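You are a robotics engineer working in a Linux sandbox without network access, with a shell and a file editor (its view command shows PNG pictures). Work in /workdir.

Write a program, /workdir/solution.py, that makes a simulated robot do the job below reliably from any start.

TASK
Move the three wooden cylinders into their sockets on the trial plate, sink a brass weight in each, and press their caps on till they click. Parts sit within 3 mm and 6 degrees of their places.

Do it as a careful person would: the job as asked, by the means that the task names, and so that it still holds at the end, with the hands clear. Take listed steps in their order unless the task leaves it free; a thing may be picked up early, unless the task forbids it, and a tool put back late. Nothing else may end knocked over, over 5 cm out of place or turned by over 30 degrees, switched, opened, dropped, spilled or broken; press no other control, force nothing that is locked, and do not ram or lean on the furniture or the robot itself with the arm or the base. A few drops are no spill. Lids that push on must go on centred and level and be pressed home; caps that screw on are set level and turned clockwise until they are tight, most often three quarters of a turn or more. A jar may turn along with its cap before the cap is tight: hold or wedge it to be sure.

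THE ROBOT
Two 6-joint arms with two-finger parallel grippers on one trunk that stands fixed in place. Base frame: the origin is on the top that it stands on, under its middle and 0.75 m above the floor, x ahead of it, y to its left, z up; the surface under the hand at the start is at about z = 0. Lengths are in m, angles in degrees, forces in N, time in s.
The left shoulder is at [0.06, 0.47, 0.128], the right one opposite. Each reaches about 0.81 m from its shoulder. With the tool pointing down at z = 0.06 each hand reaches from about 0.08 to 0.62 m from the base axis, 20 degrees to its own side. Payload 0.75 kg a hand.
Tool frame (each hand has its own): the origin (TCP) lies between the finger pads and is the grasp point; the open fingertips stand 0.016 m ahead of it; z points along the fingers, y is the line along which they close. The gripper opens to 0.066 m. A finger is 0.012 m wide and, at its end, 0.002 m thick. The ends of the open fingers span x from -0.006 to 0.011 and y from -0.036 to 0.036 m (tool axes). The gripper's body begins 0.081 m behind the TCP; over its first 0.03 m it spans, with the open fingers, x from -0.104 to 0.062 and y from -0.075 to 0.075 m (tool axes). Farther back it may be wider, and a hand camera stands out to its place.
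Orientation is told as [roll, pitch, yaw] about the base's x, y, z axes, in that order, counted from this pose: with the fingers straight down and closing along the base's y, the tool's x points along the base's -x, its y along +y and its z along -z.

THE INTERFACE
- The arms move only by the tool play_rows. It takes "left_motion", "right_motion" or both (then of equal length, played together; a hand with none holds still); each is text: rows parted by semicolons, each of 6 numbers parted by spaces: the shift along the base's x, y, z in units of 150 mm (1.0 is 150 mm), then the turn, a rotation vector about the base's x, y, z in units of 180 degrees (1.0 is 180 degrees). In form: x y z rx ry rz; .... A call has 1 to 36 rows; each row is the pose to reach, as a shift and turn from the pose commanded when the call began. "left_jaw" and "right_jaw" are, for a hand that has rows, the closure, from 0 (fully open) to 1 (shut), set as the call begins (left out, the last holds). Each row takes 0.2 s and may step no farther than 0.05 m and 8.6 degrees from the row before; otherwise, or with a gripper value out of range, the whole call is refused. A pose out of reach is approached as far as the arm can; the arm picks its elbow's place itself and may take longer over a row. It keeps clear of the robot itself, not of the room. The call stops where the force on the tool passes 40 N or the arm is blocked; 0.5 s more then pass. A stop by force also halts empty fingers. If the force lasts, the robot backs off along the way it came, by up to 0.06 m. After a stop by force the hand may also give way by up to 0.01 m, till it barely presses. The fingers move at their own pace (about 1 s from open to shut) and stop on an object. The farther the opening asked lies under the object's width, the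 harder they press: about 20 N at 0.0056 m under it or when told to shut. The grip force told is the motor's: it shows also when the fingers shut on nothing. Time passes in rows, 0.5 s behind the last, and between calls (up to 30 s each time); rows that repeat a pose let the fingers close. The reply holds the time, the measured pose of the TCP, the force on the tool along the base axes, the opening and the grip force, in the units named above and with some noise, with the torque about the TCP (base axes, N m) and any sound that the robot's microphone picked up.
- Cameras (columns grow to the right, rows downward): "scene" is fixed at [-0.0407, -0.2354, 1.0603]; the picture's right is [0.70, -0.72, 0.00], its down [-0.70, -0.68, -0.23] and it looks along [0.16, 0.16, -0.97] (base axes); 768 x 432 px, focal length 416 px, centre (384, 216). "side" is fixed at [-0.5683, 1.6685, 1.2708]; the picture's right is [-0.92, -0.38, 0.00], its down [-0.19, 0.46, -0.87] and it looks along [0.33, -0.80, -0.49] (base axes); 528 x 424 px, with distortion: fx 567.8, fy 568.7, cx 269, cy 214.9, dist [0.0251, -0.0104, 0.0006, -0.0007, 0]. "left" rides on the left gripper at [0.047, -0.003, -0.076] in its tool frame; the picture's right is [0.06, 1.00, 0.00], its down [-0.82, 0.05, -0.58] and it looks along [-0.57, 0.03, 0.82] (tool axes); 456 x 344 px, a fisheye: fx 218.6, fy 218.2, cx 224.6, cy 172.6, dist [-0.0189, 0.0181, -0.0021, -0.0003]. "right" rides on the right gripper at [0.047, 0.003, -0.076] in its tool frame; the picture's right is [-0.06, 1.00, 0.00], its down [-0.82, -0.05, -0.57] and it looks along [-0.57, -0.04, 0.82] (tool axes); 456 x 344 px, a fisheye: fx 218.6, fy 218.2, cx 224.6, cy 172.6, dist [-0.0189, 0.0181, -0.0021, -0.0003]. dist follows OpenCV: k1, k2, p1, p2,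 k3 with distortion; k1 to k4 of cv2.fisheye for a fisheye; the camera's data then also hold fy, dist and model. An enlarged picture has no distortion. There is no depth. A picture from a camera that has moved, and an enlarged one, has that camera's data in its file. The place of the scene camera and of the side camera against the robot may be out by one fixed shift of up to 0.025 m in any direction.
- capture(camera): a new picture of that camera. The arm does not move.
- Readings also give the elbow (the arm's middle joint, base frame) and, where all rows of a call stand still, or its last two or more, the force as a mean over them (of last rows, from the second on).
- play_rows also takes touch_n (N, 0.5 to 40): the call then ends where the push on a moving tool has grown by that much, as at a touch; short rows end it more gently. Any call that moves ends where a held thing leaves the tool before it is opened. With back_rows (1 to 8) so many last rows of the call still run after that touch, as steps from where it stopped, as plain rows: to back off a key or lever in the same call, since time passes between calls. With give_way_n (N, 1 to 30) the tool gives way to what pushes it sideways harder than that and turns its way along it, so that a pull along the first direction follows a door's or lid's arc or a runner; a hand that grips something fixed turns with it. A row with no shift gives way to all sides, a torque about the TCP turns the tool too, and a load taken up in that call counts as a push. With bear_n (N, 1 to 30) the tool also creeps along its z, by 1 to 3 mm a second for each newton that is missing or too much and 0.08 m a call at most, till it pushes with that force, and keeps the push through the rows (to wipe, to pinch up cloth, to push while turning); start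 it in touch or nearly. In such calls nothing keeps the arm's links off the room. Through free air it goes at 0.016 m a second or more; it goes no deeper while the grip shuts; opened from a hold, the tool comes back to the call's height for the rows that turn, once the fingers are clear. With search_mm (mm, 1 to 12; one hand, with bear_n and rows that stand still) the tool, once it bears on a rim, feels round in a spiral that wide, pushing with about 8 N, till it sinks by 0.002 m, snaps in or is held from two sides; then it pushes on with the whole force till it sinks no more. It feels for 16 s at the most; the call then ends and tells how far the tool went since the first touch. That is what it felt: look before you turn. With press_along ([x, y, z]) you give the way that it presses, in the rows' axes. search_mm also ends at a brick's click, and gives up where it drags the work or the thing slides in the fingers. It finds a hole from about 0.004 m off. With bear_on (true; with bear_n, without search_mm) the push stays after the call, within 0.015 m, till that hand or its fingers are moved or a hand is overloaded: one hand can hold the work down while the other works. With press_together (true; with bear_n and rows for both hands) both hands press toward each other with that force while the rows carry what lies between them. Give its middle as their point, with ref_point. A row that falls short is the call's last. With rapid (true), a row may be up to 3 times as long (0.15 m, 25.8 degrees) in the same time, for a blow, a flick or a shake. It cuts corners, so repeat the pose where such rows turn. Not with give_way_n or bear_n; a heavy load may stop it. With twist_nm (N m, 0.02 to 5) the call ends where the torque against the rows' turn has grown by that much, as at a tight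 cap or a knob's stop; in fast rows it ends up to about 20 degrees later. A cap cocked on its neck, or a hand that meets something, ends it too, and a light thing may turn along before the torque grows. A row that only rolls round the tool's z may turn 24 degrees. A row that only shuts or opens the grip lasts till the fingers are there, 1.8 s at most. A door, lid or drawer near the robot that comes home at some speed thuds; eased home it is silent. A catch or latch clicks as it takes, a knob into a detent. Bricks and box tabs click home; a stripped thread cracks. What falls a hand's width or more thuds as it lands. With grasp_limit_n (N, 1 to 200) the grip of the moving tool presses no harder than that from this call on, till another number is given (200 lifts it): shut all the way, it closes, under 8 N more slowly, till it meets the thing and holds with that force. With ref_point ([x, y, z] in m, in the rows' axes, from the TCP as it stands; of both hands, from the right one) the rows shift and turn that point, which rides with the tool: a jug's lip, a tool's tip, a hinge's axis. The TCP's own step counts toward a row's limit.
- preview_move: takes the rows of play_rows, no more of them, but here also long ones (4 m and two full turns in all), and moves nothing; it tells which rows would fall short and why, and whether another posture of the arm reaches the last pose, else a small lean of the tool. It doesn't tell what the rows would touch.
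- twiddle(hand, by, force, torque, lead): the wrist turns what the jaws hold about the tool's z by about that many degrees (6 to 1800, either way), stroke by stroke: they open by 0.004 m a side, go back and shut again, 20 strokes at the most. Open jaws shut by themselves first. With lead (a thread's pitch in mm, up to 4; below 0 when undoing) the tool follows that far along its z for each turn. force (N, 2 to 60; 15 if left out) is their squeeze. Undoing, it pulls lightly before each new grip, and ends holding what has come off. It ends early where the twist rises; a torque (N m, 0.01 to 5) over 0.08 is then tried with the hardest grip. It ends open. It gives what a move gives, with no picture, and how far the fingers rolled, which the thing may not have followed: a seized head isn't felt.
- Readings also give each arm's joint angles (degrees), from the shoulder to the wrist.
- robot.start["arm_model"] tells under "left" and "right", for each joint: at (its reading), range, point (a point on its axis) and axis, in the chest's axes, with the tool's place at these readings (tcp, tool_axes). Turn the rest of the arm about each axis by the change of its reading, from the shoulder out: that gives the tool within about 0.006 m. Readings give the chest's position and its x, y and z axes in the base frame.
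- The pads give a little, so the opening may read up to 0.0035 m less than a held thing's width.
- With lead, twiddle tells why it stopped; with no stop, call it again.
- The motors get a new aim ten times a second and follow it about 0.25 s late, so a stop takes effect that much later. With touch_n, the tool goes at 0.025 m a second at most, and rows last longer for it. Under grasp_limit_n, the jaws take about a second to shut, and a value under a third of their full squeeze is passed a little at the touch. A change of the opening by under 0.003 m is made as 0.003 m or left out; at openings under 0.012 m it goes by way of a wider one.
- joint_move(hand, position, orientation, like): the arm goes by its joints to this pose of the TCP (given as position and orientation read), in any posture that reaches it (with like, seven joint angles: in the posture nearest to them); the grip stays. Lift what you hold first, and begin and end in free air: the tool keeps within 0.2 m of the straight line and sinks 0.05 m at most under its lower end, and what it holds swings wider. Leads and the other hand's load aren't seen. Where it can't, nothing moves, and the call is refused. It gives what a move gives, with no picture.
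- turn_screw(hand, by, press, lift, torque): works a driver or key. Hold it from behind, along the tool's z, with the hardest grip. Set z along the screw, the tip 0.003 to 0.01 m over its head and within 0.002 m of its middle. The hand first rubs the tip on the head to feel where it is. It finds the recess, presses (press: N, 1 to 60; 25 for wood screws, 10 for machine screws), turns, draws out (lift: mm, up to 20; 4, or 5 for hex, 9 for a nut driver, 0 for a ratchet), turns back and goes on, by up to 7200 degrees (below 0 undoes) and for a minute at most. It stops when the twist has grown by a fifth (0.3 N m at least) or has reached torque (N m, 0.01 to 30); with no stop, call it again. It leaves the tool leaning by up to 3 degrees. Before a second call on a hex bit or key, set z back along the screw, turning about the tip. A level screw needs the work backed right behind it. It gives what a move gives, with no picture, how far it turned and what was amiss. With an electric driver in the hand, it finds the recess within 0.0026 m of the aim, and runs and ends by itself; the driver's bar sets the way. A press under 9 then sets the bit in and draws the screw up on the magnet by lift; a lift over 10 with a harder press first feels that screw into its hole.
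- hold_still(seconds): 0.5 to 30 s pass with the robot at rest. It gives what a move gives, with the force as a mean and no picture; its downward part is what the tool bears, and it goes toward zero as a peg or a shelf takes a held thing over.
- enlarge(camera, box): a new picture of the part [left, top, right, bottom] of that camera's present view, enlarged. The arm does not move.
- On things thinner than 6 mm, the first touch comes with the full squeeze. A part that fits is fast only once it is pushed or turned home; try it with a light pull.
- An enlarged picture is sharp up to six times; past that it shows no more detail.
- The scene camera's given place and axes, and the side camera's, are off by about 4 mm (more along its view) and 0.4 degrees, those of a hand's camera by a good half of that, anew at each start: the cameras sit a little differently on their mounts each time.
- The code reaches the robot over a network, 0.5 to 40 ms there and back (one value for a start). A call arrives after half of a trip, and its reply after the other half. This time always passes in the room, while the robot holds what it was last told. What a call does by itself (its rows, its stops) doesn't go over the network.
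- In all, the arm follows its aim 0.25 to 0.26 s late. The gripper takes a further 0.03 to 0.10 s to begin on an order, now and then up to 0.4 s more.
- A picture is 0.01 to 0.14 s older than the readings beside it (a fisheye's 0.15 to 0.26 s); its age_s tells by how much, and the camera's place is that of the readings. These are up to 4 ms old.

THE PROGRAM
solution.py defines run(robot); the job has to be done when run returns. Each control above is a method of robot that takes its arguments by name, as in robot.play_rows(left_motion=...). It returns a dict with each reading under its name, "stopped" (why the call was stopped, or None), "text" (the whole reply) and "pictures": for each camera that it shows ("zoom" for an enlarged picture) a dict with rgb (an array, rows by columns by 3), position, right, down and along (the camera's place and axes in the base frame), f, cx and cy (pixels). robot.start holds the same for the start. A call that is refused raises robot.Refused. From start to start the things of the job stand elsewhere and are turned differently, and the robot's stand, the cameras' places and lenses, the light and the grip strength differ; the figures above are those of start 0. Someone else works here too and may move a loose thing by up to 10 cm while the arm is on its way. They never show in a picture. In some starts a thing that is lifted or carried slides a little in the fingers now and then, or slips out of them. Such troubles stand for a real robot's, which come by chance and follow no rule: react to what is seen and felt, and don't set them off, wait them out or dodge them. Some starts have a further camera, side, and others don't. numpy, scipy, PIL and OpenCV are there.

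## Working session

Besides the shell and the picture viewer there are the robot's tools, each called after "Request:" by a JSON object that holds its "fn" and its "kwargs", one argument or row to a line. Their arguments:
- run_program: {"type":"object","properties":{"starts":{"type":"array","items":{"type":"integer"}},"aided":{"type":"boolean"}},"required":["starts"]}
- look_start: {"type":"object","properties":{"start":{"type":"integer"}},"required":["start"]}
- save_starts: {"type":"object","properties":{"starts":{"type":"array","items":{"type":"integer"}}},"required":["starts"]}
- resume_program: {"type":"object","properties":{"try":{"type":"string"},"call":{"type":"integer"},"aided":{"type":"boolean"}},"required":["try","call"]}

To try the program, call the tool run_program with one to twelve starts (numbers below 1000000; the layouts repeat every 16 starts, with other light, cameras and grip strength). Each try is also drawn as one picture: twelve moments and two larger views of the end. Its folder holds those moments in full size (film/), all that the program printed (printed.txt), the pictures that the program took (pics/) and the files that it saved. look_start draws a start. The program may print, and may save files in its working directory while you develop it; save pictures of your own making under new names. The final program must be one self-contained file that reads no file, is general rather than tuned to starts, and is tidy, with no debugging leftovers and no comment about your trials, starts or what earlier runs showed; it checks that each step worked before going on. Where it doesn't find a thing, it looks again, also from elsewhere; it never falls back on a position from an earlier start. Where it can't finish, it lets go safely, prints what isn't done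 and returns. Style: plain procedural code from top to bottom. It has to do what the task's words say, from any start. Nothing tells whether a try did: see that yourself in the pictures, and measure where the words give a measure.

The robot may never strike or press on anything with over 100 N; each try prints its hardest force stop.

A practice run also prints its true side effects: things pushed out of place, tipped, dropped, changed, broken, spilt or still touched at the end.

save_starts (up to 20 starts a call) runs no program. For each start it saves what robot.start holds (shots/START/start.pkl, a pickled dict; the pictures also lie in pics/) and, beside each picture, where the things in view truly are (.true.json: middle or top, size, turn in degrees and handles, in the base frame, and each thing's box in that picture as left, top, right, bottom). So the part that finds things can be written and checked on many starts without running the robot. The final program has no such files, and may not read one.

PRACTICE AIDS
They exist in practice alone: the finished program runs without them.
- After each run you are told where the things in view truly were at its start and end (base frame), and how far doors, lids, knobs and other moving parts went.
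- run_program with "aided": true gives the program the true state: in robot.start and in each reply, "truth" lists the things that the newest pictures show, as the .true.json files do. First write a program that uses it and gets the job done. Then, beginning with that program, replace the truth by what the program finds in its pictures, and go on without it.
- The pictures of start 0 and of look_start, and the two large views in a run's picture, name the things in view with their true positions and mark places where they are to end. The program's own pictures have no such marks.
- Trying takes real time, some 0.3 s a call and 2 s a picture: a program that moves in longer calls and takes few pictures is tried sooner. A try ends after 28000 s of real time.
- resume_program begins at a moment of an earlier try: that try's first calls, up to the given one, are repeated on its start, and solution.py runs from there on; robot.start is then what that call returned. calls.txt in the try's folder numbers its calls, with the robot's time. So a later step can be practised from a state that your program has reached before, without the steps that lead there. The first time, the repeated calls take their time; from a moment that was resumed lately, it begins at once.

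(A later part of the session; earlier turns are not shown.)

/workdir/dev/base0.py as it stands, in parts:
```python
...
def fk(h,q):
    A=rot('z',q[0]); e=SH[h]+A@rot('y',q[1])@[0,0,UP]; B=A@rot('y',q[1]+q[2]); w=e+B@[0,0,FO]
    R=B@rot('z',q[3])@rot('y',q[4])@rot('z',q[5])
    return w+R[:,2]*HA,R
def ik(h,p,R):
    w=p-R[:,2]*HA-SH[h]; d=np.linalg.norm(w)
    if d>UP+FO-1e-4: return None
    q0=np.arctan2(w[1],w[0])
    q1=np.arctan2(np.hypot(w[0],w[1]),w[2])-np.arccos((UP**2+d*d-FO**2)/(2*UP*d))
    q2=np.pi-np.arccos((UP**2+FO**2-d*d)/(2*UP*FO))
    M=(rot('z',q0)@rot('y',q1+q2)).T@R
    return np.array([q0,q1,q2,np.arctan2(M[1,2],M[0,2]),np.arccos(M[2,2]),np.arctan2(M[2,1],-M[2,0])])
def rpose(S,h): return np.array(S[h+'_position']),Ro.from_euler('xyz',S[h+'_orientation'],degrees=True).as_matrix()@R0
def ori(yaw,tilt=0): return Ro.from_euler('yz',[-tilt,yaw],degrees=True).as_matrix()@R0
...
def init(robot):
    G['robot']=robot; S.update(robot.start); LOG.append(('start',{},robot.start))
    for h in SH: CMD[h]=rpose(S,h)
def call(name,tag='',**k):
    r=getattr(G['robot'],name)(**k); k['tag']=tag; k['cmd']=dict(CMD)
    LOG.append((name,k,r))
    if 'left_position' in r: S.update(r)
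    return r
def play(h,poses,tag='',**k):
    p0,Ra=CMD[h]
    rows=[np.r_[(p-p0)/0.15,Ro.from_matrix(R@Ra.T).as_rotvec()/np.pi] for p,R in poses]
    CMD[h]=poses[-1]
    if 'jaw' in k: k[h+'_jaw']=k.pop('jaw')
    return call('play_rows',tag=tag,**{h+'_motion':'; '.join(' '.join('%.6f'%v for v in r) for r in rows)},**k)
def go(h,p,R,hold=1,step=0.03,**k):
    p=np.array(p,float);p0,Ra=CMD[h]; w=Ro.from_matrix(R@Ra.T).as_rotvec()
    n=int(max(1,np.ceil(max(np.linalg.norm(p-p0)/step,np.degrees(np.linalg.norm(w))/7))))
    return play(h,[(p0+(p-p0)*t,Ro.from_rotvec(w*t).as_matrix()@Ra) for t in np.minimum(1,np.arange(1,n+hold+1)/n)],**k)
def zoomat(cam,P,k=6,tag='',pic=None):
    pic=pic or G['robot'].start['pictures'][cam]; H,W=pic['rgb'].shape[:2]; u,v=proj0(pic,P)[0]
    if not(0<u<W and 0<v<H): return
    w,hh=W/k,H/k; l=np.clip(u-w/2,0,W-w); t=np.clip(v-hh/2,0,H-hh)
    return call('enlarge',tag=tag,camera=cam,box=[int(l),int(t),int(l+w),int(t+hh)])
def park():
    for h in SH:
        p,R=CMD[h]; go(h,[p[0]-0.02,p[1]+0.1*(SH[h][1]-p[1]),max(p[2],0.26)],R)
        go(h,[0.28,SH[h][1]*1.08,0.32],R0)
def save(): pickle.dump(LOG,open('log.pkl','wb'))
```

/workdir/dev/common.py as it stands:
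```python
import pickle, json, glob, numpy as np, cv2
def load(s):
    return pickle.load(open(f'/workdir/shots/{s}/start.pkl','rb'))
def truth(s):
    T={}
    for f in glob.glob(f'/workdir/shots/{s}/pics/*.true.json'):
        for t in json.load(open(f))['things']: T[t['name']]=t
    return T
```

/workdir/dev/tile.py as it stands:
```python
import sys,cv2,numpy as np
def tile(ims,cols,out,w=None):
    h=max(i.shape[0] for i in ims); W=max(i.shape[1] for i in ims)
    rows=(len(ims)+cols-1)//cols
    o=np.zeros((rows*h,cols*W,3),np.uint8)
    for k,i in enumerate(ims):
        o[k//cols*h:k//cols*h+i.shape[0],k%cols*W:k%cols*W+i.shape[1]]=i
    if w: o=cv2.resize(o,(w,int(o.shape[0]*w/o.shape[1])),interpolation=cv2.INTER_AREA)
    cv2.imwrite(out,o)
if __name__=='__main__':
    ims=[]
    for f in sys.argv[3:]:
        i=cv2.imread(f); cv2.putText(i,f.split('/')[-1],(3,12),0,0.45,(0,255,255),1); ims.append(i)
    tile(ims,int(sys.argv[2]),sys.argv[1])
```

View /workdir/tmp/a.png

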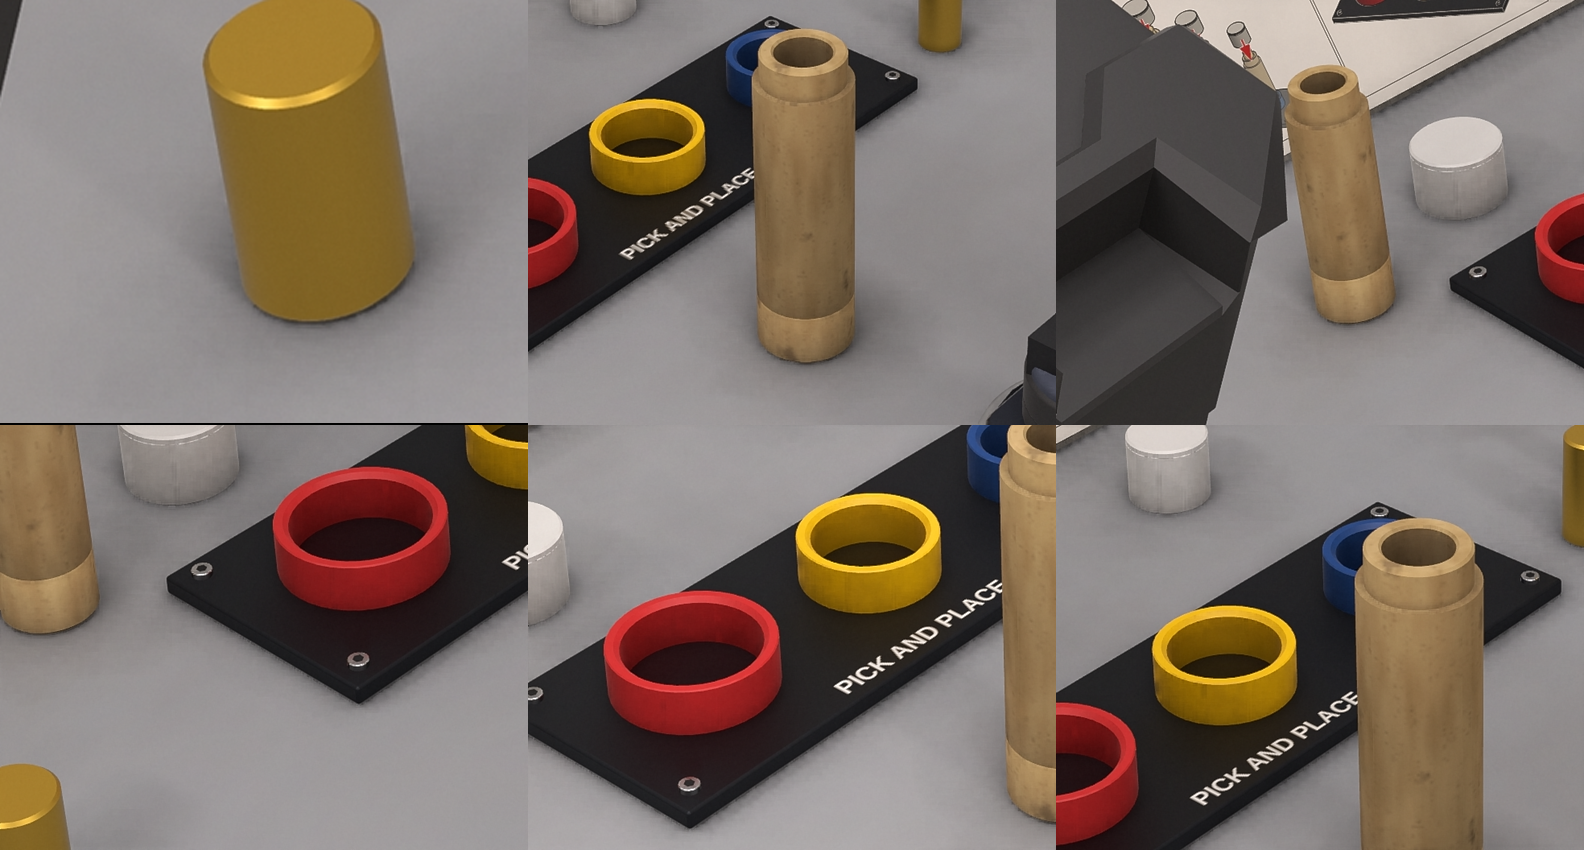

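```bash
cd /workdir/dev; cat > col.py <<'E'
from common import *
from base0 import proj0
import sys
np.set_printoptions(precision=2,suppress=True,linewidth=200)
# colour statistics: cluster saturated pixels in start pictures
def grey(rgb):
    f=rgb.reshape(-1,3).astype(float); m=f.max(1); ok=(m>60)&(m<245)&((m-f.min(1))<0.4*m)
    return np.median(f[ok],0)
import matplotlib; matplotlib.use('Agg'); import matplotlib.pyplot as plt
fig,ax=plt.subplots(4,6,figsize=(18,12))
for i,s in enumerate([0,1,3,4,7,8,11,13]):
    d=load(s)
    for j,c in enumerate(('scene','left','right')):
        im=cv2.GaussianBlur(d['pictures'][c]['rgb'],(0,0),1); g=grey(im); f=im.reshape(-1,3)/g
        ok=(f.max(1)>0.45)&(f.max(1)-f.min(1)>0.12*f.max(1))
        f=f[ok]; a=ax.flat[i*3+j]; t=f.sum(1)
        a.scatter((f[:,0]-f[:,2])/t,(f[:,0]-f[:,1])/t,c=im.reshape(-1,3)[ok]/255,s=2); a.set_xlim(-0.6,0.7);a.set_ylim(-0.3,0.6);a.set_title(f'{s} {c} {g}');a.grid()
plt.tight_layout();plt.savefig('../tmp/a.png',dpi=85)
E
python3 col.py
```

```text
Traceback (most recent call last):
  File "/workdir/dev/col.py", line 9, in <module>
    import matplotlib; matplotlib.use('Agg'); import matplotlib.pyplot as plt
    ^^^^^^^^^^^^^^^^^
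ModuleNotFoundError: No module named 'matplotlib'
```

View /workdir/tmp/a.png

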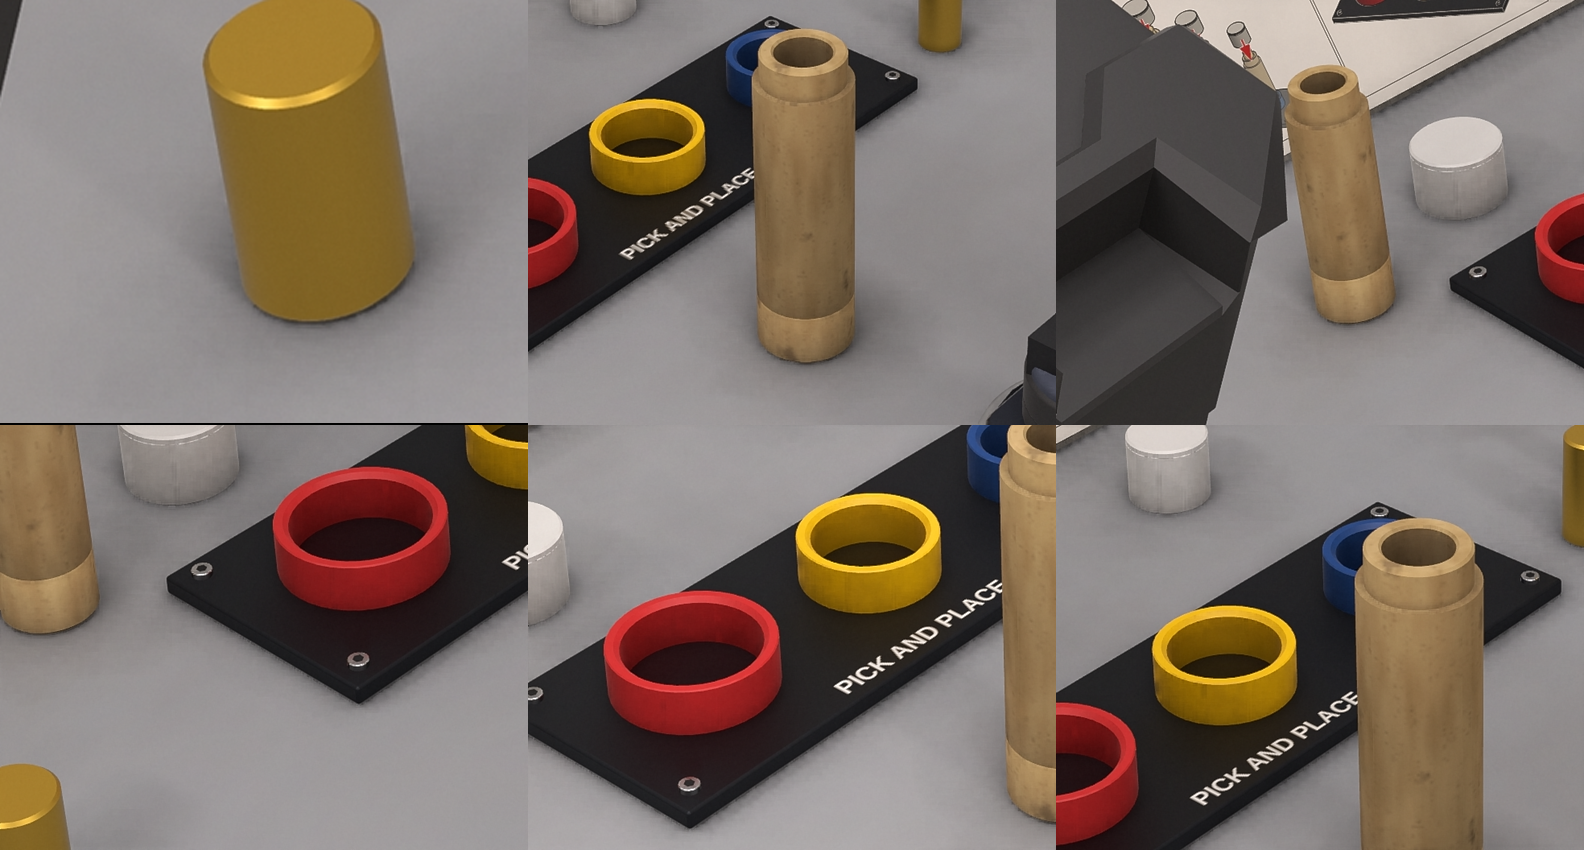

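```bash
cd /workdir/dev; cat > col.py <<'E'
from common import *
from tile import tile
def grey(rgb):
    f=rgb.reshape(-1,3).astype(float); m=f.max(1); ok=(m>60)&(m<245)&((m-f.min(1))<0.4*m)
    return np.median(f[ok],0)
ims=[]
for i,s in enumerate([0,1,3,4,7,8,11,13]):
    d=load(s)
    for j,c in enumerate(('scene','left','right')):
        im=cv2.GaussianBlur(d['pictures'][c]['rgb'],(0,0),0.7); g=grey(im); f=im.reshape(-1,3)/g
        flat=cv2.morphologyEx(im,cv2.MORPH_GRADIENT,np.ones((3,3))).max(2).ravel()<25
        ok=(f.max(1)>0.4)&flat
        f=f[ok]; t=f.sum(1); o=np.full((200,260,3),255,np.uint8)
        for k in range(0,260,30): o[:,k]=220
        for k in range(0,200,30): o[k]=220
        o[:,60]=0;o[180]=0
        x=np.clip(60+300*(f[:,0]-f[:,2])/t,0,259).astype(int);y=np.clip(180-300*(f[:,0]-f[:,1])/t,0,199).astype(int)
        o[y,x]=im.reshape(-1,3)[ok]; cv2.putText(o,f'{s} {c} {g}',(2,12),0,0.4,(0,0,0)); ims.append(o[:,:,::-1])
tile(ims,6,'../tmp/a.png')
E
python3 col.py
```

```text
(no output)
```

View /workdir/tmp/a.png

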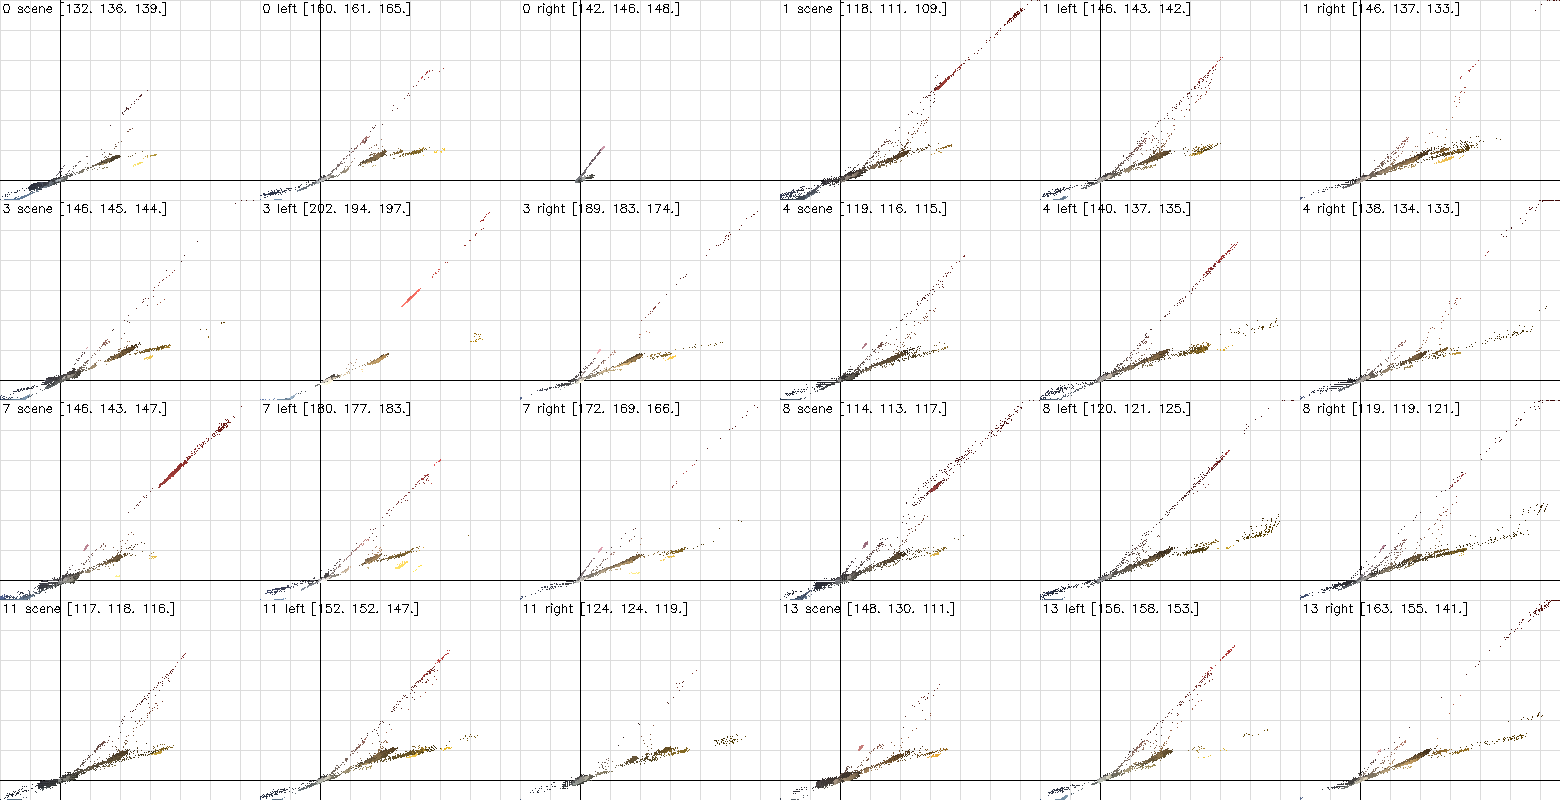

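```bash
cd /workdir/dev; cat > dims.py <<'E'
# measure part dimensions by bundle fit of circles / lines to gradient edges
from common import *
from scipy.spatial.transform import Rotation as Ro
from scipy.optimize import least_squares
from tile import tile
import sys
s=int(sys.argv[1])
L=pickle.load(open(f'../runs/005_start{s}/log.pkl','rb'));T=truth(s)
pics=[(k['camera'],r['pictures']['zoom']) for n,k,r in L if n=='enlarge']
P={};SG={}
def par(n,v,sg): P[n]=v;SG[n]=sg
for c in('scene','side'):
    for i in range(6): par(f'{c}{i}',0,15 if i<3 else 7)
names={'t':['tall wooden cylinder','medium wooden cylinder','short wooden cylinder'],'w':['large brass weight','medium brass weight','small brass weight'],'c':['large cylinder cap','medium cylinder cap','small cylinder cap']}
for k in names:
    for i,n in enumerate(names[k]):
        par(f'{k}{i}x',T[n]['centre'][0]*1e3,0.3);par(f'{k}{i}y',T[n]['centre'][1]*1e3,0.3)
        par(f'{k}{i}R',T[n]['size'][0]*500,2);par(f'{k}{i}H',T[n]['size'][2]*1e3,0.3)
for i in range(3): par(f'neck{i}',22.8-4*i,2);par(f'bore{i}',15.6-3*i,2);par(f'Ro{i}',32-4*i,2);par(f'Ri{i}',27-4*i,2);par(f'ry{i}',90-90*i,3)
par('hn',14,3);par('pt',6,2);par('ph',26,3);par('pa',-49,3);par('pb',49,3);par('pc',-141,3);par('pd',141,3);SG['ry1']=0.001
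def cam(P,c,p):
    R=Ro.from_rotvec([P[f'{c}{i}']*1e-3 for i in(3,4,5)]).as_matrix()@np.array([p['right'],p['down'],p['along']]).T
    return p['position']*1e3+[P[f'{c}{i}'] for i in range(3)],R
def pr(P,c,p,X):
    t,R=cam(P,c,p);q=(X-t)@R;return q[...,:2]/q[...,2:]*p['f']+[p['cx']-0.5,p['cy']-0.5]
# coarse camera from true boxes
for c in('scene','side'):
    p=load(s)['pictures'][c];th=[t for t in json.load(open(f'../shots/{s}/pics/000_{c}.true.json'))['things'] if 'brass' in t['name'] or 'cap' in t['name']]
    obs=[]
    for n,k,r in L:
        if n=='enlarge' and k['camera']==c and 'brass' in k['tag']:
            z=r['pictures']['zoom'];f=z['rgb'].astype(float);g=(f[...,1]-f[...,2])/(f.sum(2)+1);m=((g>0.19)&(g<0.33)&(f.sum(2)>150)).astype('u1');m=cv2.morphologyEx(m,cv2.MORPH_OPEN,np.ones((5,5)))
            nn,lb,st,ce=cv2.connectedComponentsWithStats(m);X=np.array(T[k['tag']]['centre'])*1e3;u=pr(P,c,z,X)
            if nn>1:
                j=1+np.argmin(np.linalg.norm(ce[1:]-u,axis=1));print(c,k['tag'],ce[j]-u,st[j]);obs.append((z,X,ce[j]))
    if c=='side' and s==5: obs=obs[:1]
    def f(x):
        for i in range(6):P[f'{c}{i}']=x[i]
        return np.r_[np.concatenate([pr(P,c,z,X)-u for z,X,u in obs]),x/[15,15,15,7,7,7]]
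    f(least_squares(f,np.zeros(6)).x)
p=[r for n,k,r in L if n=='capture'][0]['pictures']['scene'];f=p['rgb'].astype(float)
t,R=cam(P,'scene',p);v,u=np.mgrid[:432,:768];d=np.stack([(u+.5-p['cx'])/p['f'],(v+.5-p['cy'])/p['f'],u*0+1],-1)@R.T;X=t+d*((18-t[2])/d[...,2:])
ok=(abs(X[...,1])<200)&(X[...,0]<(380 if s==5 else 300))&(X[...,0]>150)
r=X[ok&(f[...,0]>2.2*f[...,1])&(f[...,0]>80)].mean(0);b=X[ok&(f[...,2]>1.8*f[...,0])&(f[...,2]>60)].mean(0)
par('px',(r+b)[0]/2,10);par('py',(r+b)[1]/2,10);par('pw',np.arctan2(-(r-b)[0],(r-b)[1])*1e3,30)
P0=dict(P)
for c in('scene','side'):
    for i in range(6):P0[f'{c}{i}']=0
def curves(P,eye):
    out=[]
    def arc(x,y,r,z,a0,a1,n=16):
        a=np.arctan2(y-eye[1],x-eye[0])+np.radians(np.linspace(a0,a1,n));out.append((np.c_[x+r*np.cos(a),y+r*np.sin(a),a*0+z],np.c_[-np.sin(a),np.cos(a),a*0]))
    def line(a,b,n=10):
        a=np.array(a);b=np.array(b);out.append((a+(b-a)*np.linspace(.1,.9,n)[:,None],np.tile((b-a)/np.linalg.norm(b-a),(n,1))))
    def sides(x,y,r,z0,z1):
        a=np.arctan2(eye[1]-y,eye[0]-x);b=np.arccos(min(1,r/np.hypot(eye[0]-x,eye[1]-y)))
        for q in(a+b,a-b): line([x+r*np.cos(q),y+r*np.sin(q),z0],[x+r*np.cos(q),y+r*np.sin(q),z1])
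    c,sn=np.cos(P['pw']*1e-3),np.sin(P['pw']*1e-3);W=lambda a,b,z:[P['px']+c*a-sn*b,P['py']+sn*a+c*b,z]
    for i in range(3):
        x,y,r,h=[P[f't{i}{k}'] for k in'xyRH']
        sides(x,y,r,25,h-P['hn']);sides(x,y,P[f'neck{i}'],h-5,h);arc(x,y,P[f'neck{i}'],h,0,350,30);arc(x,y,P[f'bore{i}'],h,0,350,30);arc(x,y,r,h-P['hn'],70,290)
        x,y,r,h=[P[f'w{i}{k}'] for k in'xyRH'];sides(x,y,r,1,h-1)
        x,y,r,h=[P[f'c{i}{k}'] for k in'xyRH'];arc(x,y,r,h,0,350,30)
        x,y,_=W(0,P[f'ry{i}'],0);arc(x,y,P[f'Ro{i}'],P['ph'],-90,90);arc(x,y,P[f'Ro{i}'],P['pt'],110,250);arc(x,y,P[f'Ri{i}'],P['pt'],-45,45)
    C=[W(P[a],P[b],P['pt']) for a,b in(('pa','pc'),('pb','pc'),('pb','pd'),('pa','pd'))]
    for i in range(4):
        a,b=np.array(C[i]),np.array(C[(i+1)%4]);n=np.cross(b-a,[0,0,1])
        if n@(eye-a)>0:a[2]=b[2]=0
        line(a,b,20)
    return np.vstack([o[0] for o in out]),np.vstack([o[1] for o in out])
keys=list(P)
for it,(rng,fix) in enumerate([(4,1),(3,1),(2,1),(1.5,0),(1,0),(.7,0),(.7,0)]):
    M=[];ims=[]
    for c,p in pics:
        eye,R=cam(P,c,p);X,Tn=curves(P,eye);N=np.cross(Tn,X-eye);N/=np.linalg.norm(N,axis=1)[:,None]
        ss=np.arange(-rng-.3,rng+.35,0.05);U=pr(P,c,p,X[:,None]+N[:,None]*ss[:,None]).astype('f4');H,Wd=p['rgb'].shape[:2]
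        ok=((U>2).all((1,2))&(U[...,0]<Wd-3).all(1)&(U[...,1]<H-3).all(1))
        im=cv2.GaussianBlur(p['rgb'].astype('f4'),(0,0),0.8);pf=cv2.remap(im,U[...,0],U[...,1],cv2.INTER_CUBIC)
        g=np.linalg.norm(pf[:,10:]-pf[:,:-10],axis=2);j=g.argmax(1);ok&=(g.max(1)>14)&(j>0)&(j<g.shape[1]-1);j+=5
        idx=np.nonzero(ok)[0];u=U[idx,j[idx]];t2=pr(P,c,p,X+Tn*.1)[idx]-pr(P,c,p,X)[idx];n2=t2[:,::-1]*[1,-1];n2/=np.linalg.norm(n2,axis=1)[:,None]
        M.append((c,p,idx,u,n2));o=p['rgb'][:,:,::-1].copy()
        for q in pr(P,c,p,X): cv2.circle(o,(int(q[0]*16),int(q[1]*16)),12,(0,255,0),-1,cv2.LINE_AA,4)
        ims.append(o)
    ks=[k for k in keys if not fix or k[:4] in('scen','side') or k in('px','py','pw')]
    def f(x):
        P.update(zip(ks,x));Xs={c:curves(P,cam(P,c,p)[0])[0] for c,p in dict(pics).items()}
        r=np.concatenate([((pr(P,c,p,Xs[c][idx])-u)*n2).sum(1) for c,p,idx,u,n2 in M]);sc=rng
        return np.r_[np.sign(r)*sc*np.sqrt(np.log1p((r/sc)**2)),[(P[k]-P0[k])/SG[k] for k in ks]]
    r=f(least_squares(f,[P[k] for k in ks],max_nfev=12).x);print(it,len(r),np.median(abs(r)))
print({k:round(float(v),2) for k,v in P.items() if k[-1] not in'xy' or k[0]=='p'})
tile([i[:425,120:648] if i.shape[1]>600 else i for i in (ims[0],ims[9],ims[7],ims[-9],ims[-3],ims[-1])],3,'../tmp/a.png')
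E
python3 dims.py 2 | tail -3; python3 dims.py 5 | tail -3
```

```text
5 2882 0.2404342762897351
6 2880 0.25005455983530633
{'scene0': -9.97, 'scene1': 20.99, 'scene2': -17.88, 'scene3': -2.94, 'scene4': -20.1, 'scene5': -2.95, 'side0': 4.57, 'side1': 12.44, 'side2': 3.83, 'side3': 1.55, 'side4': 3.43, 'side5': -0.51, 't0R': 26.03, 't0H': 179.97, 't1R': 21.99, 't1H': 150.24, 't2R': 18.04, 't2H': 119.81, 'w0R': 15.06, 'w0H': 51.0, 'w1R': 11.79, 'w1H': 51.0, 'w2R': 8.92, 'w2H': 51.0, 'c0R': 26.12, 'c0H': 32.32, 'c1R': 22.63, 'c1H': 31.92, 'c2R': 18.66, 'c2H': 31.77, 'neck0': 22.52, 'bore0': 15.75, 'Ro0': 31.84, 'Ri0': 27.0, 'ry0': 88.95, 'neck1': 19.06, 'bore1': 12.57, 'Ro1': 27.69, 'Ri1': 23.09, 'ry1': 0.0, 'neck2': 15.1, 'bore2': 9.56, 'Ro2': 24.22, 'Ri2': 18.83, 'ry2': -91.19, 'hn': 13.16, 'pt': 6.69, 'ph': 24.31, 'pa': -47.93, 'pb': 48.97, 'pc': -139.87, 'pd': 140.21, 'px': 263.9, 'py': 26.7, 'pw': -1.29}
5 2409 0.2752076666734338
6 2392 0.2561482117229772
{'scene0': -35.95, 'scene1': 14.06, 'scene2': -10.16, 'scene3': -7.4, 'scene4': -20.26, 'scene5': -4.78, 'side0': -9.27, 'side1': 14.5, 'side2': 6.93, 'side3': 1.64, 'side4': 2.08, 'side5': 2.37, 't0R': 25.94, 't0H': 180.05, 't1R': 22.09, 't1H': 149.77, 't2R': 18.01, 't2H': 120.69, 'w0R': 15.13, 'w0H': 51.0, 'w1R': 11.77, 'w1H': 51.0, 'w2R': 8.9, 'w2H': 51.0, 'c0R': 26.56, 'c0H': 31.79, 'c1R': 22.57, 'c1H': 31.93, 'c2R': 18.59, 'c2H': 31.7, 'neck0': 23.03, 'bore0': 15.78, 'Ro0': 31.03, 'Ri0': 26.59, 'ry0': 90.93, 'neck1': 19.04, 'bore1': 12.71, 'Ro1': 28.02, 'Ri1': 22.81, 'ry1': 0.0, 'neck2': 15.03, 'bore2': 9.63, 'Ro2': 23.62, 'Ri2': 17.03, 'ry2': -90.57, 'hn': 13.11, 'pt': 7.88, 'ph': 28.26, 'pa': -48.51, 'pb': 49.26, 'pc': -140.6, 'pd': 139.51, 'px': 315.85, 'py': -70.98, 'pw': -1.76}
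```

View /workdir/tmp/a.png

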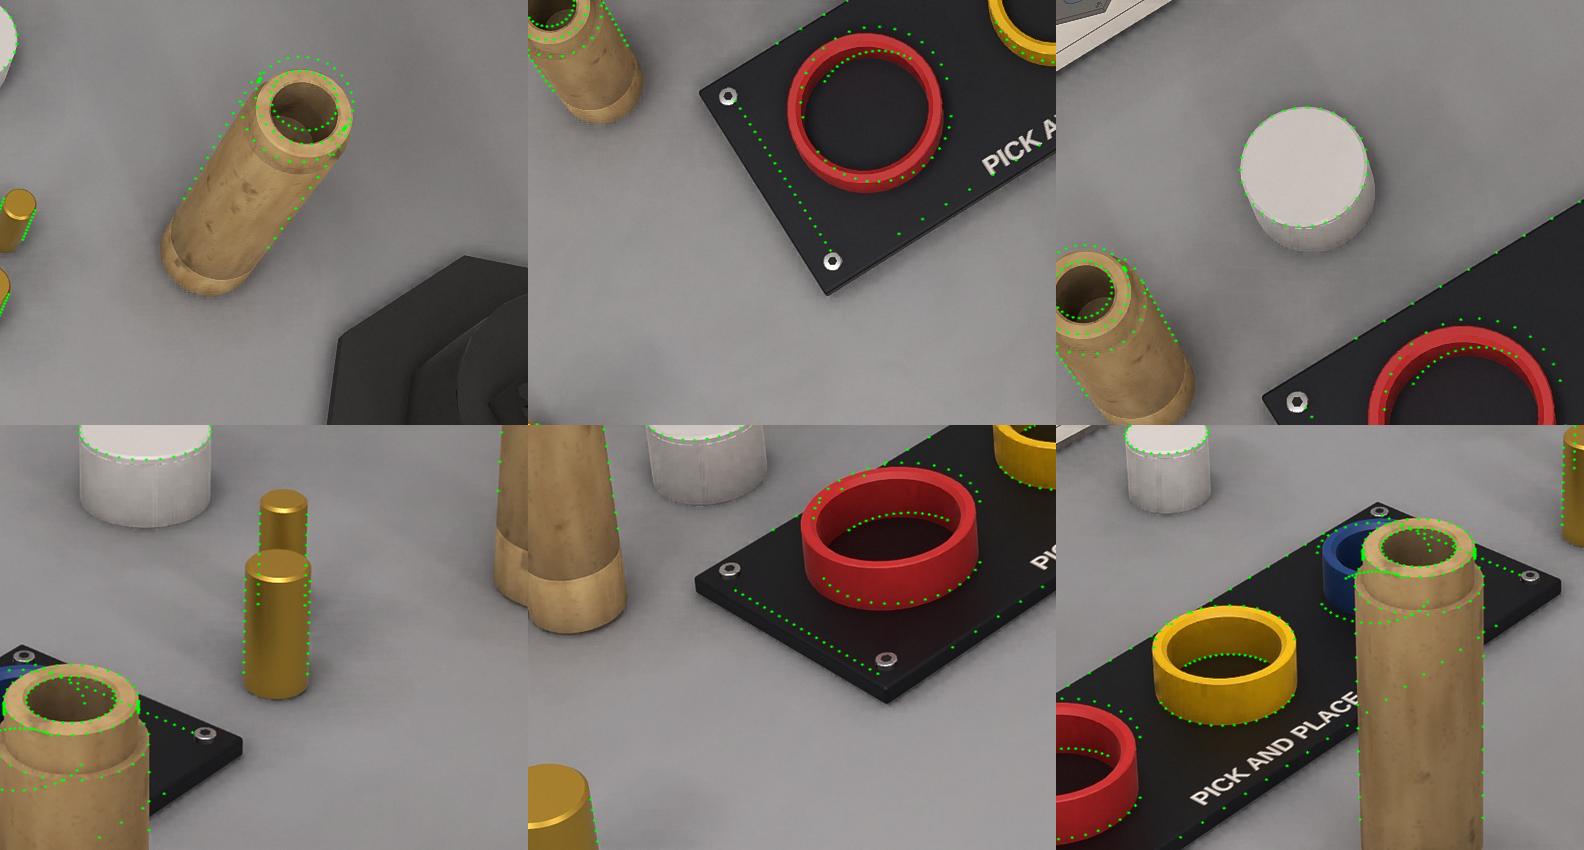

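```bash
cd /workdir/dev; sed -i "s/par('pa',-49,3);par('pb',49,3);par('pc',-141,3);par('pd',141,3)/par('pa',-51,3);par('pb',51,3);par('pc',-149,3);par('pd',149,3)/; s/\[(4,1),(3,1),(2,1),(1.5,0)/[(6,1),(6,1),(5,1),(4,1),(4,0),(3,0),(2,0),(1.5,0)/; s/'ph',26/'ph',28/; s/'pt',6/'pt',8/; s/sc=rng/sc=rng*rng/" dims.py; python3 dims.py 2 | tail -2; python3 dims.py 5 | tail -2
```

```text
10 3237 0.2273519594419643
{'scene0': 19.46, 'scene1': 31.84, 'scene2': -0.3, 'scene3': -13.41, 'scene4': 9.09, 'scene5': -1.79, 'side0': 6.09, 'side1': 13.27, 'side2': 4.1, 'side3': 1.56, 'side4': 3.68, 'side5': -1.55, 't0R': 25.98, 't0H': 179.78, 't1R': 21.97, 't1H': 150.03, 't2R': 17.92, 't2H': 119.95, 'w0R': 15.07, 'w0H': 51.0, 'w1R': 11.98, 'w1H': 51.0, 'w2R': 8.98, 'w2H': 51.0, 'c0R': 26.42, 'c0H': 32.08, 'c1R': 22.81, 'c1H': 31.99, 'c2R': 18.5, 'c2H': 31.84, 'neck0': 19.51, 'bore0': 15.7, 'Ro0': 28.88, 'Ri0': 27.0, 'ry0': 92.29, 'neck1': 19.05, 'bore1': 12.56, 'Ro1': 27.17, 'Ri1': 24.5, 'ry1': 0.0, 'neck2': 15.0, 'bore2': 9.58, 'Ro2': 22.41, 'Ri2': 20.98, 'ry2': -96.39, 'hn': 11.43, 'pt': 8.01, 'ph': 28.56, 'pa': -55.96, 'pb': 47.03, 'pc': -150.4, 'pd': 147.94, 'px': 267.51, 'py': 30.64, 'pw': -0.92}
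10 3202 0.22110679764296087
{'scene0': -12.07, 'scene1': 8.12, 'scene2': 0.66, 'scene3': -3.41, 'scene4': 3.3, 'scene5': -0.9, 'side0': -10.34, 'side1': 14.83, 'side2': 3.74, 'side3': -0.01, 'side4': 0.0, 'side5': 2.68, 't0R': 26.01, 't0H': 179.89, 't1R': 22.0, 't1H': 149.73, 't2R': 18.03, 't2H': 119.62, 'w0R': 15.11, 'w0H': 51.0, 'w1R': 11.85, 'w1H': 51.0, 'w2R': 8.9, 'w2H': 51.0, 'c0R': 26.5, 'c0H': 31.75, 'c1R': 22.53, 'c1H': 31.6, 'c2R': 18.53, 'c2H': 31.75, 'neck0': 22.95, 'bore0': 15.96, 'Ro0': 29.95, 'Ri0': 29.94, 'ry0': 95.77, 'neck1': 19.03, 'bore1': 12.7, 'Ro1': 25.67, 'Ri1': 25.81, 'ry1': -0.0, 'neck2': 15.01, 'bore2': 9.72, 'Ro2': 22.03, 'Ri2': 24.57, 'ry2': -94.44, 'hn': 11.08, 'pt': 4.63, 'ph': 28.18, 'pa': -57.2, 'pb': 48.13, 'pc': -149.29, 'pd': 151.41, 'px': 317.79, 'py': -71.8, 'pw': 0.1}
```

View /workdir/tmp/a.png

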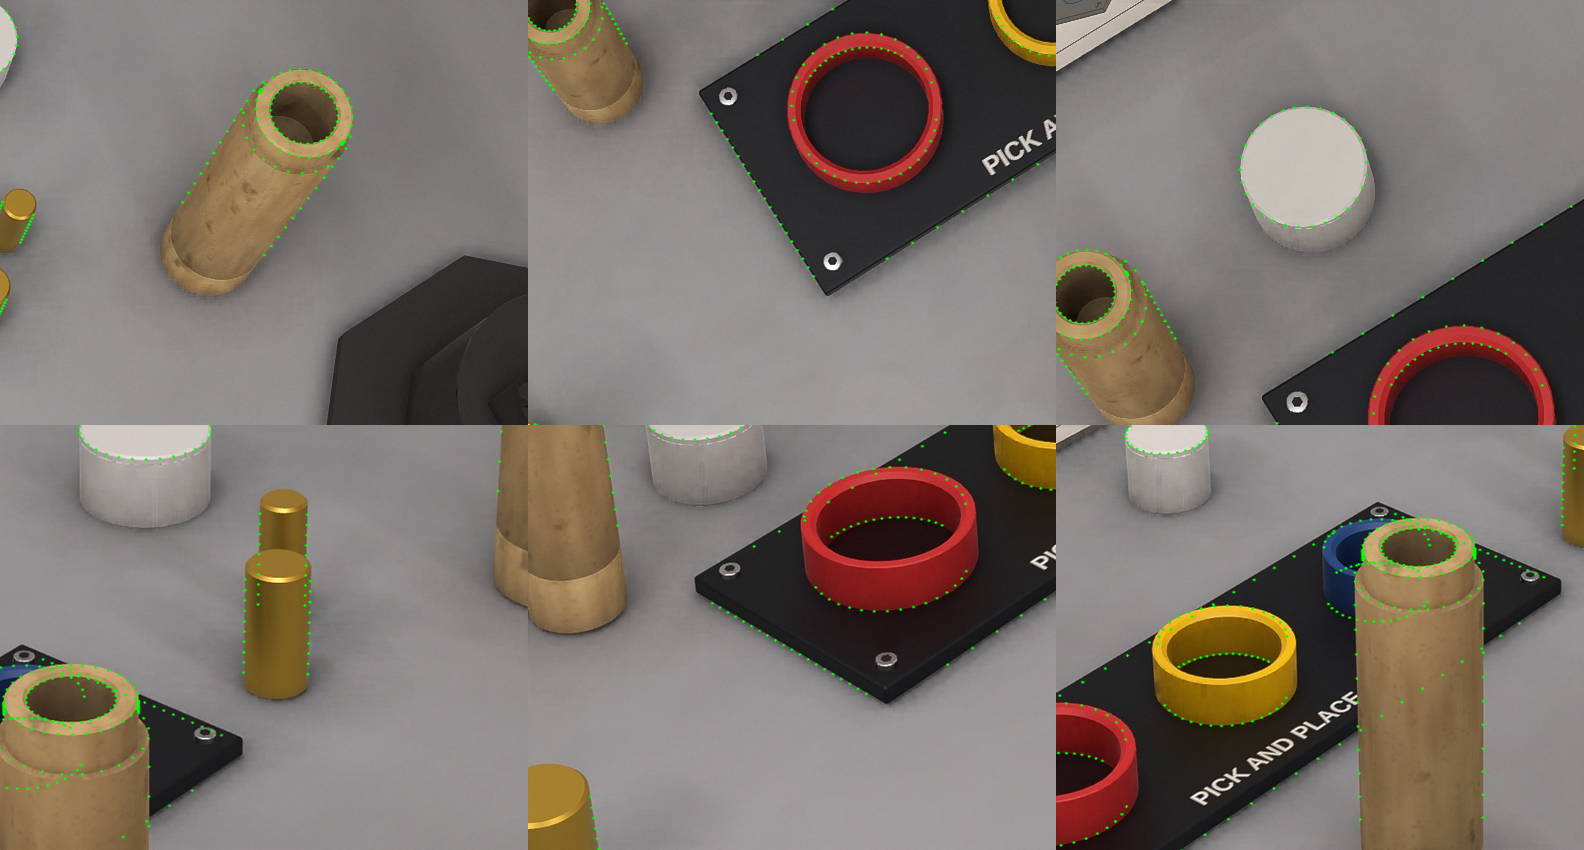

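```bash
cd /workdir; cat dev/base0.py - > solution.py <<'E'
def run(robot):
    init(robot); park()
    h='left'; P=np.array([0.2,0.22,0.33]); e=robot.start['pictures']['side']['position']
    a=np.degrees(np.arctan2(P[1]-e[1],P[0]-e[0]))
    for yaw in (a,a-90):
        go(h,P,ori(yaw),hold=5); zoomat('side',P+[0,0,0.1],k=1.8,tag='grip'); zoomat('side',P+[0,0,0.04],k=4,tag='grip')
    go(h,[0.1,0.25,0.2],ori(-90),hold=5)
    for j in (0,0.2,0.4,0.6,0.8,1,0):
        go(h,*CMD[h],hold=6,jaw=j); call('capture',camera=h,tag='fingers'); print(j,S[h+'_opening'])
        call('enlarge',camera=h,box=[114,20,342,248],tag='fingers')
    for p,yaw,tilt in (([0.3,0.05,0.24],-60,15),([0.25,0.3,0.24],-10,0)):
        go(h,p,ori(yaw,tilt)); q0=ik(h,*CMD[h])
        def rep(t): print(t,np.round(np.degrees(ik(h,*rpose(S,h))-ik(h,*CMD[h])),2),S[h+'_contact_force'])
        rep('arr')
        for sg in (1,-1):
            play(h,[fk(h,q0+sg*np.radians([1,1,-1,1,1,1])*k) for k in (1,2,3,2,1,0,0)]); rep(sg)
            for t in (0.5,1,2,4,8,16): call('hold_still',seconds=t); rep(t)
        for sg in (1,-1):
            for k in np.arange(1,9)*0.25:
                play(h,[fk(h,q0+sg*np.radians([1,1,-1,1,1,1])*k)]); rep(('ramp',sg*k))
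            play(h,[fk(h,q0+np.radians([1,1,-1,1,1,1])*k*(-1)**i) for i,k in enumerate(np.linspace(1.2,0,17)) for _ in (0,1)]); rep('dither')
    save()
E
```

```text
(no output)
```

Request:
{"fn": "run_program", "kwargs": {
  "starts": [9],
  "aided": true
}}

```text
start 9: the program ran to its end; ended at 239 s after 98 calls; force stops 0; side effects: none; picture: runs/006_start9/film.png
truly, at the start (base frame, m): tall wooden cylinder middle [0.272, -0.377, 0.09], turned -37.0 degrees; large brass weight middle [0.212, 0.158, 0.026], turned 54.0 degrees; medium wooden cylinder middle [0.288, 0.228, 0.075], turned 63.0 degrees; medium brass weight middle [0.293, -0.489, 0.026], turned 29.0 degrees; short wooden cylinder middle [0.342, 0.354, 0.06], turned 67.0 degrees; small brass weight middle [0.31, -0.217, 0.026], turned -40.0 degrees; large cylinder cap middle [0.407, -0.149, 0.016], turned 158.0 degrees; medium cylinder cap middle [0.205, 0.356, 0.016], turned -19.0 degrees; small cylinder cap middle [0.279, -0.276, 0.016], turned -49.0 degrees; leaflet middle [0.566, -0.116, 0.133], turned -86.0 degrees
truly, at the end (base frame, m): tall wooden cylinder middle [0.272, -0.377, 0.09], turned -37.0 degrees; large brass weight middle [0.212, 0.158, 0.026], turned 54.0 degrees; medium wooden cylinder middle [0.288, 0.228, 0.075], turned 63.0 degrees; medium brass weight middle [0.293, -0.489, 0.026], turned 29.0 degrees; short wooden cylinder middle [0.342, 0.354, 0.06], turned 67.0 degrees; small brass weight middle [0.31, -0.217, 0.026], turned -40.0 degrees; large cylinder cap middle [0.407, -0.149, 0.016], turned 158.0 degrees; medium cylinder cap middle [0.205, 0.356, 0.016], turned -19.0 degrees; small cylinder cap middle [0.279, -0.276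, 0.016], turned -49.0 degrees
-0.88  0.89  0.75] [6.3, -9.3, 3.1]
('ramp', np.float64(-2.0)) [ 0.73  1.35 -1.14 -0.8   0.88  0.61] [6.1, -10.0, 4.6]
dither [ 0.46  0.95 -0.85 -1.15  0.91  0.71] [4.3, -7.0, 3.1]
arr [-0.22  0.01 -1.05 -0.41  0.56  0.16] [4.4, -4.5, 3.8]
1 [ 0.77  0.58 -1.82 -0.39  1.11  0.45] [6.7, -3.8, 3.3]
0.5 [ 0.75  0.57 -1.78 -0.39  1.09  0.43] [5.1, -3.9, 3.8]
1 [ 0.74  0.53 -1.73 -0.39  1.08  0.42] [5.0, -3.2, 3.5]
2 [ 0.71  0.5  -1.66 -0.39  1.05  0.39] [5.2, -2.3, 2.0]
4 [ 0.68  0.44 -1.54 -0.39  0.98  0.36] [3.6, -2.5, 1.2]
8 [ 0.61  0.37 -1.46 -0.39  0.97  0.39] [2.9, -2.1, 1.6]
16 [ 0.52  0.34 -1.47 -0.39  1.01  0.3 ] [1.1, -1.2, 1.1]
-1 [-0.43 -0.69 -0.17 -0.42  0.59 -0.25] [-4.9, 2.9, -4.6]
0.5 [-0.4  -0.66 -0.23 -0.42  0.62 -0.22] [-4.9, 3.0, -4.2]
1 [-0.41 -0.68 -0.24 -0.37  0.58 -0.23] [-4.8, 1.6, -4.1]
2 [-0.35 -0.62 -0.33 -0.37  0.61 -0.17] [-3.7, 1.3, -2.8]
4 [-0.27 -0.66 -0.38 -0.4   0.55 -0.08] [-3.1, 1.9, -2.4]
8 [-0.28 -0.6  -0.52 -0.35  0.55 -0.2 ] [-2.5, 1.2, -1.3]
16 [-0.13 -0.54 -0.59 -0.35  0.56 -0.04] [-1.9, -0.1, -0.1]
('ramp', np.float64(0.25)) [-0.31 -0.78 -0.35 -0.6   0.31 -0.12] [-3.2, 0.7, -0.8]
('ramp', np.float64(0.5)) [-0.38 -0.69 -0.16 -0.61  0.52 -0.38] [-6.2, 2.7, -5.9]
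('ramp', np.float64(0.75)) [-0.41 -0.75 -0.03 -0.6   0.36 -0.3 ] [-5.7, 2.3, -4.1]
('ramp', np.float64(1.0)) [-0.03 -0.27 -0.63 -0.67  0.91  0.09] [-5.3, 2.3, -4.9]
('ramp', np.float64(1.25)) [ 0.14 -0.5  -0.44 -0.82  0.74  0.36] [-5.3, 1.8, -4.8]
('ramp', np.float64(1.5)) [ 0.03 -0.72 -0.23 -0.94  0.47  0.17] [-3.8, 2.2, -4.2]
('ramp', np.float64(1.75)) [-0.13 -0.68 -0.17 -0.55  0.84  0.16] [-4.0, 2.3, -5.0]
('ramp', np.float64(2.0)) [-0.11 -0.93 -0.16 -0.7   0.64 -0.12] [-4.9, 2.8, -5.8]
dither [ 0.41 -0.32 -0.69 -0.56  0.77  0.28] [-1.1, -0.7, -1.3]
('ramp', np.float64(-0.25)) [ 0.64 -0.05 -0.95 -0.31  1.02  0.42] [3.4, -0.6, 1.0]
('ramp', np.float64(-0.5)) [ 0.74  0.03 -1.18 -0.22  0.73  0.41] [7.0, -3.3, 3.5]
('ramp', np.float64(-0.75)) [ 0.51  0.06 -1.21 -0.14  0.87  0.28] [6.6, -2.8, 4.3]
('ramp', np.float64(-1.0)) [ 0.41  0.07 -1.18 -0.1   1.04  0.07] [5.8, -2.6, 4.0]
('ramp', np.float64(-1.25)) [ 0.68  0.05 -1.17 -0.44  0.93  0.32] [5.1, -3.4, 4.0]
('ramp', np.float64(-1.5)) [ 0.39  0.14 -1.13 -0.27  0.99  0.33] [5.4, -3.4, 4.9]
('ramp', np.float64(-1.75)) [ 0.2   0.05 -1.09 -0.18  0.8   0.16] [5.8, -3.8, 3.5]
('ramp', np.float64(-2.0)) [ 0.43  0.07 -1.2  -0.23  1.06  0.37] [5.6, -4.6, 3.5]
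dither [ 0.04 -0.26 -0.84 -0.43  0.85  0.02] [-3.3, 3.0, -3.4]
```

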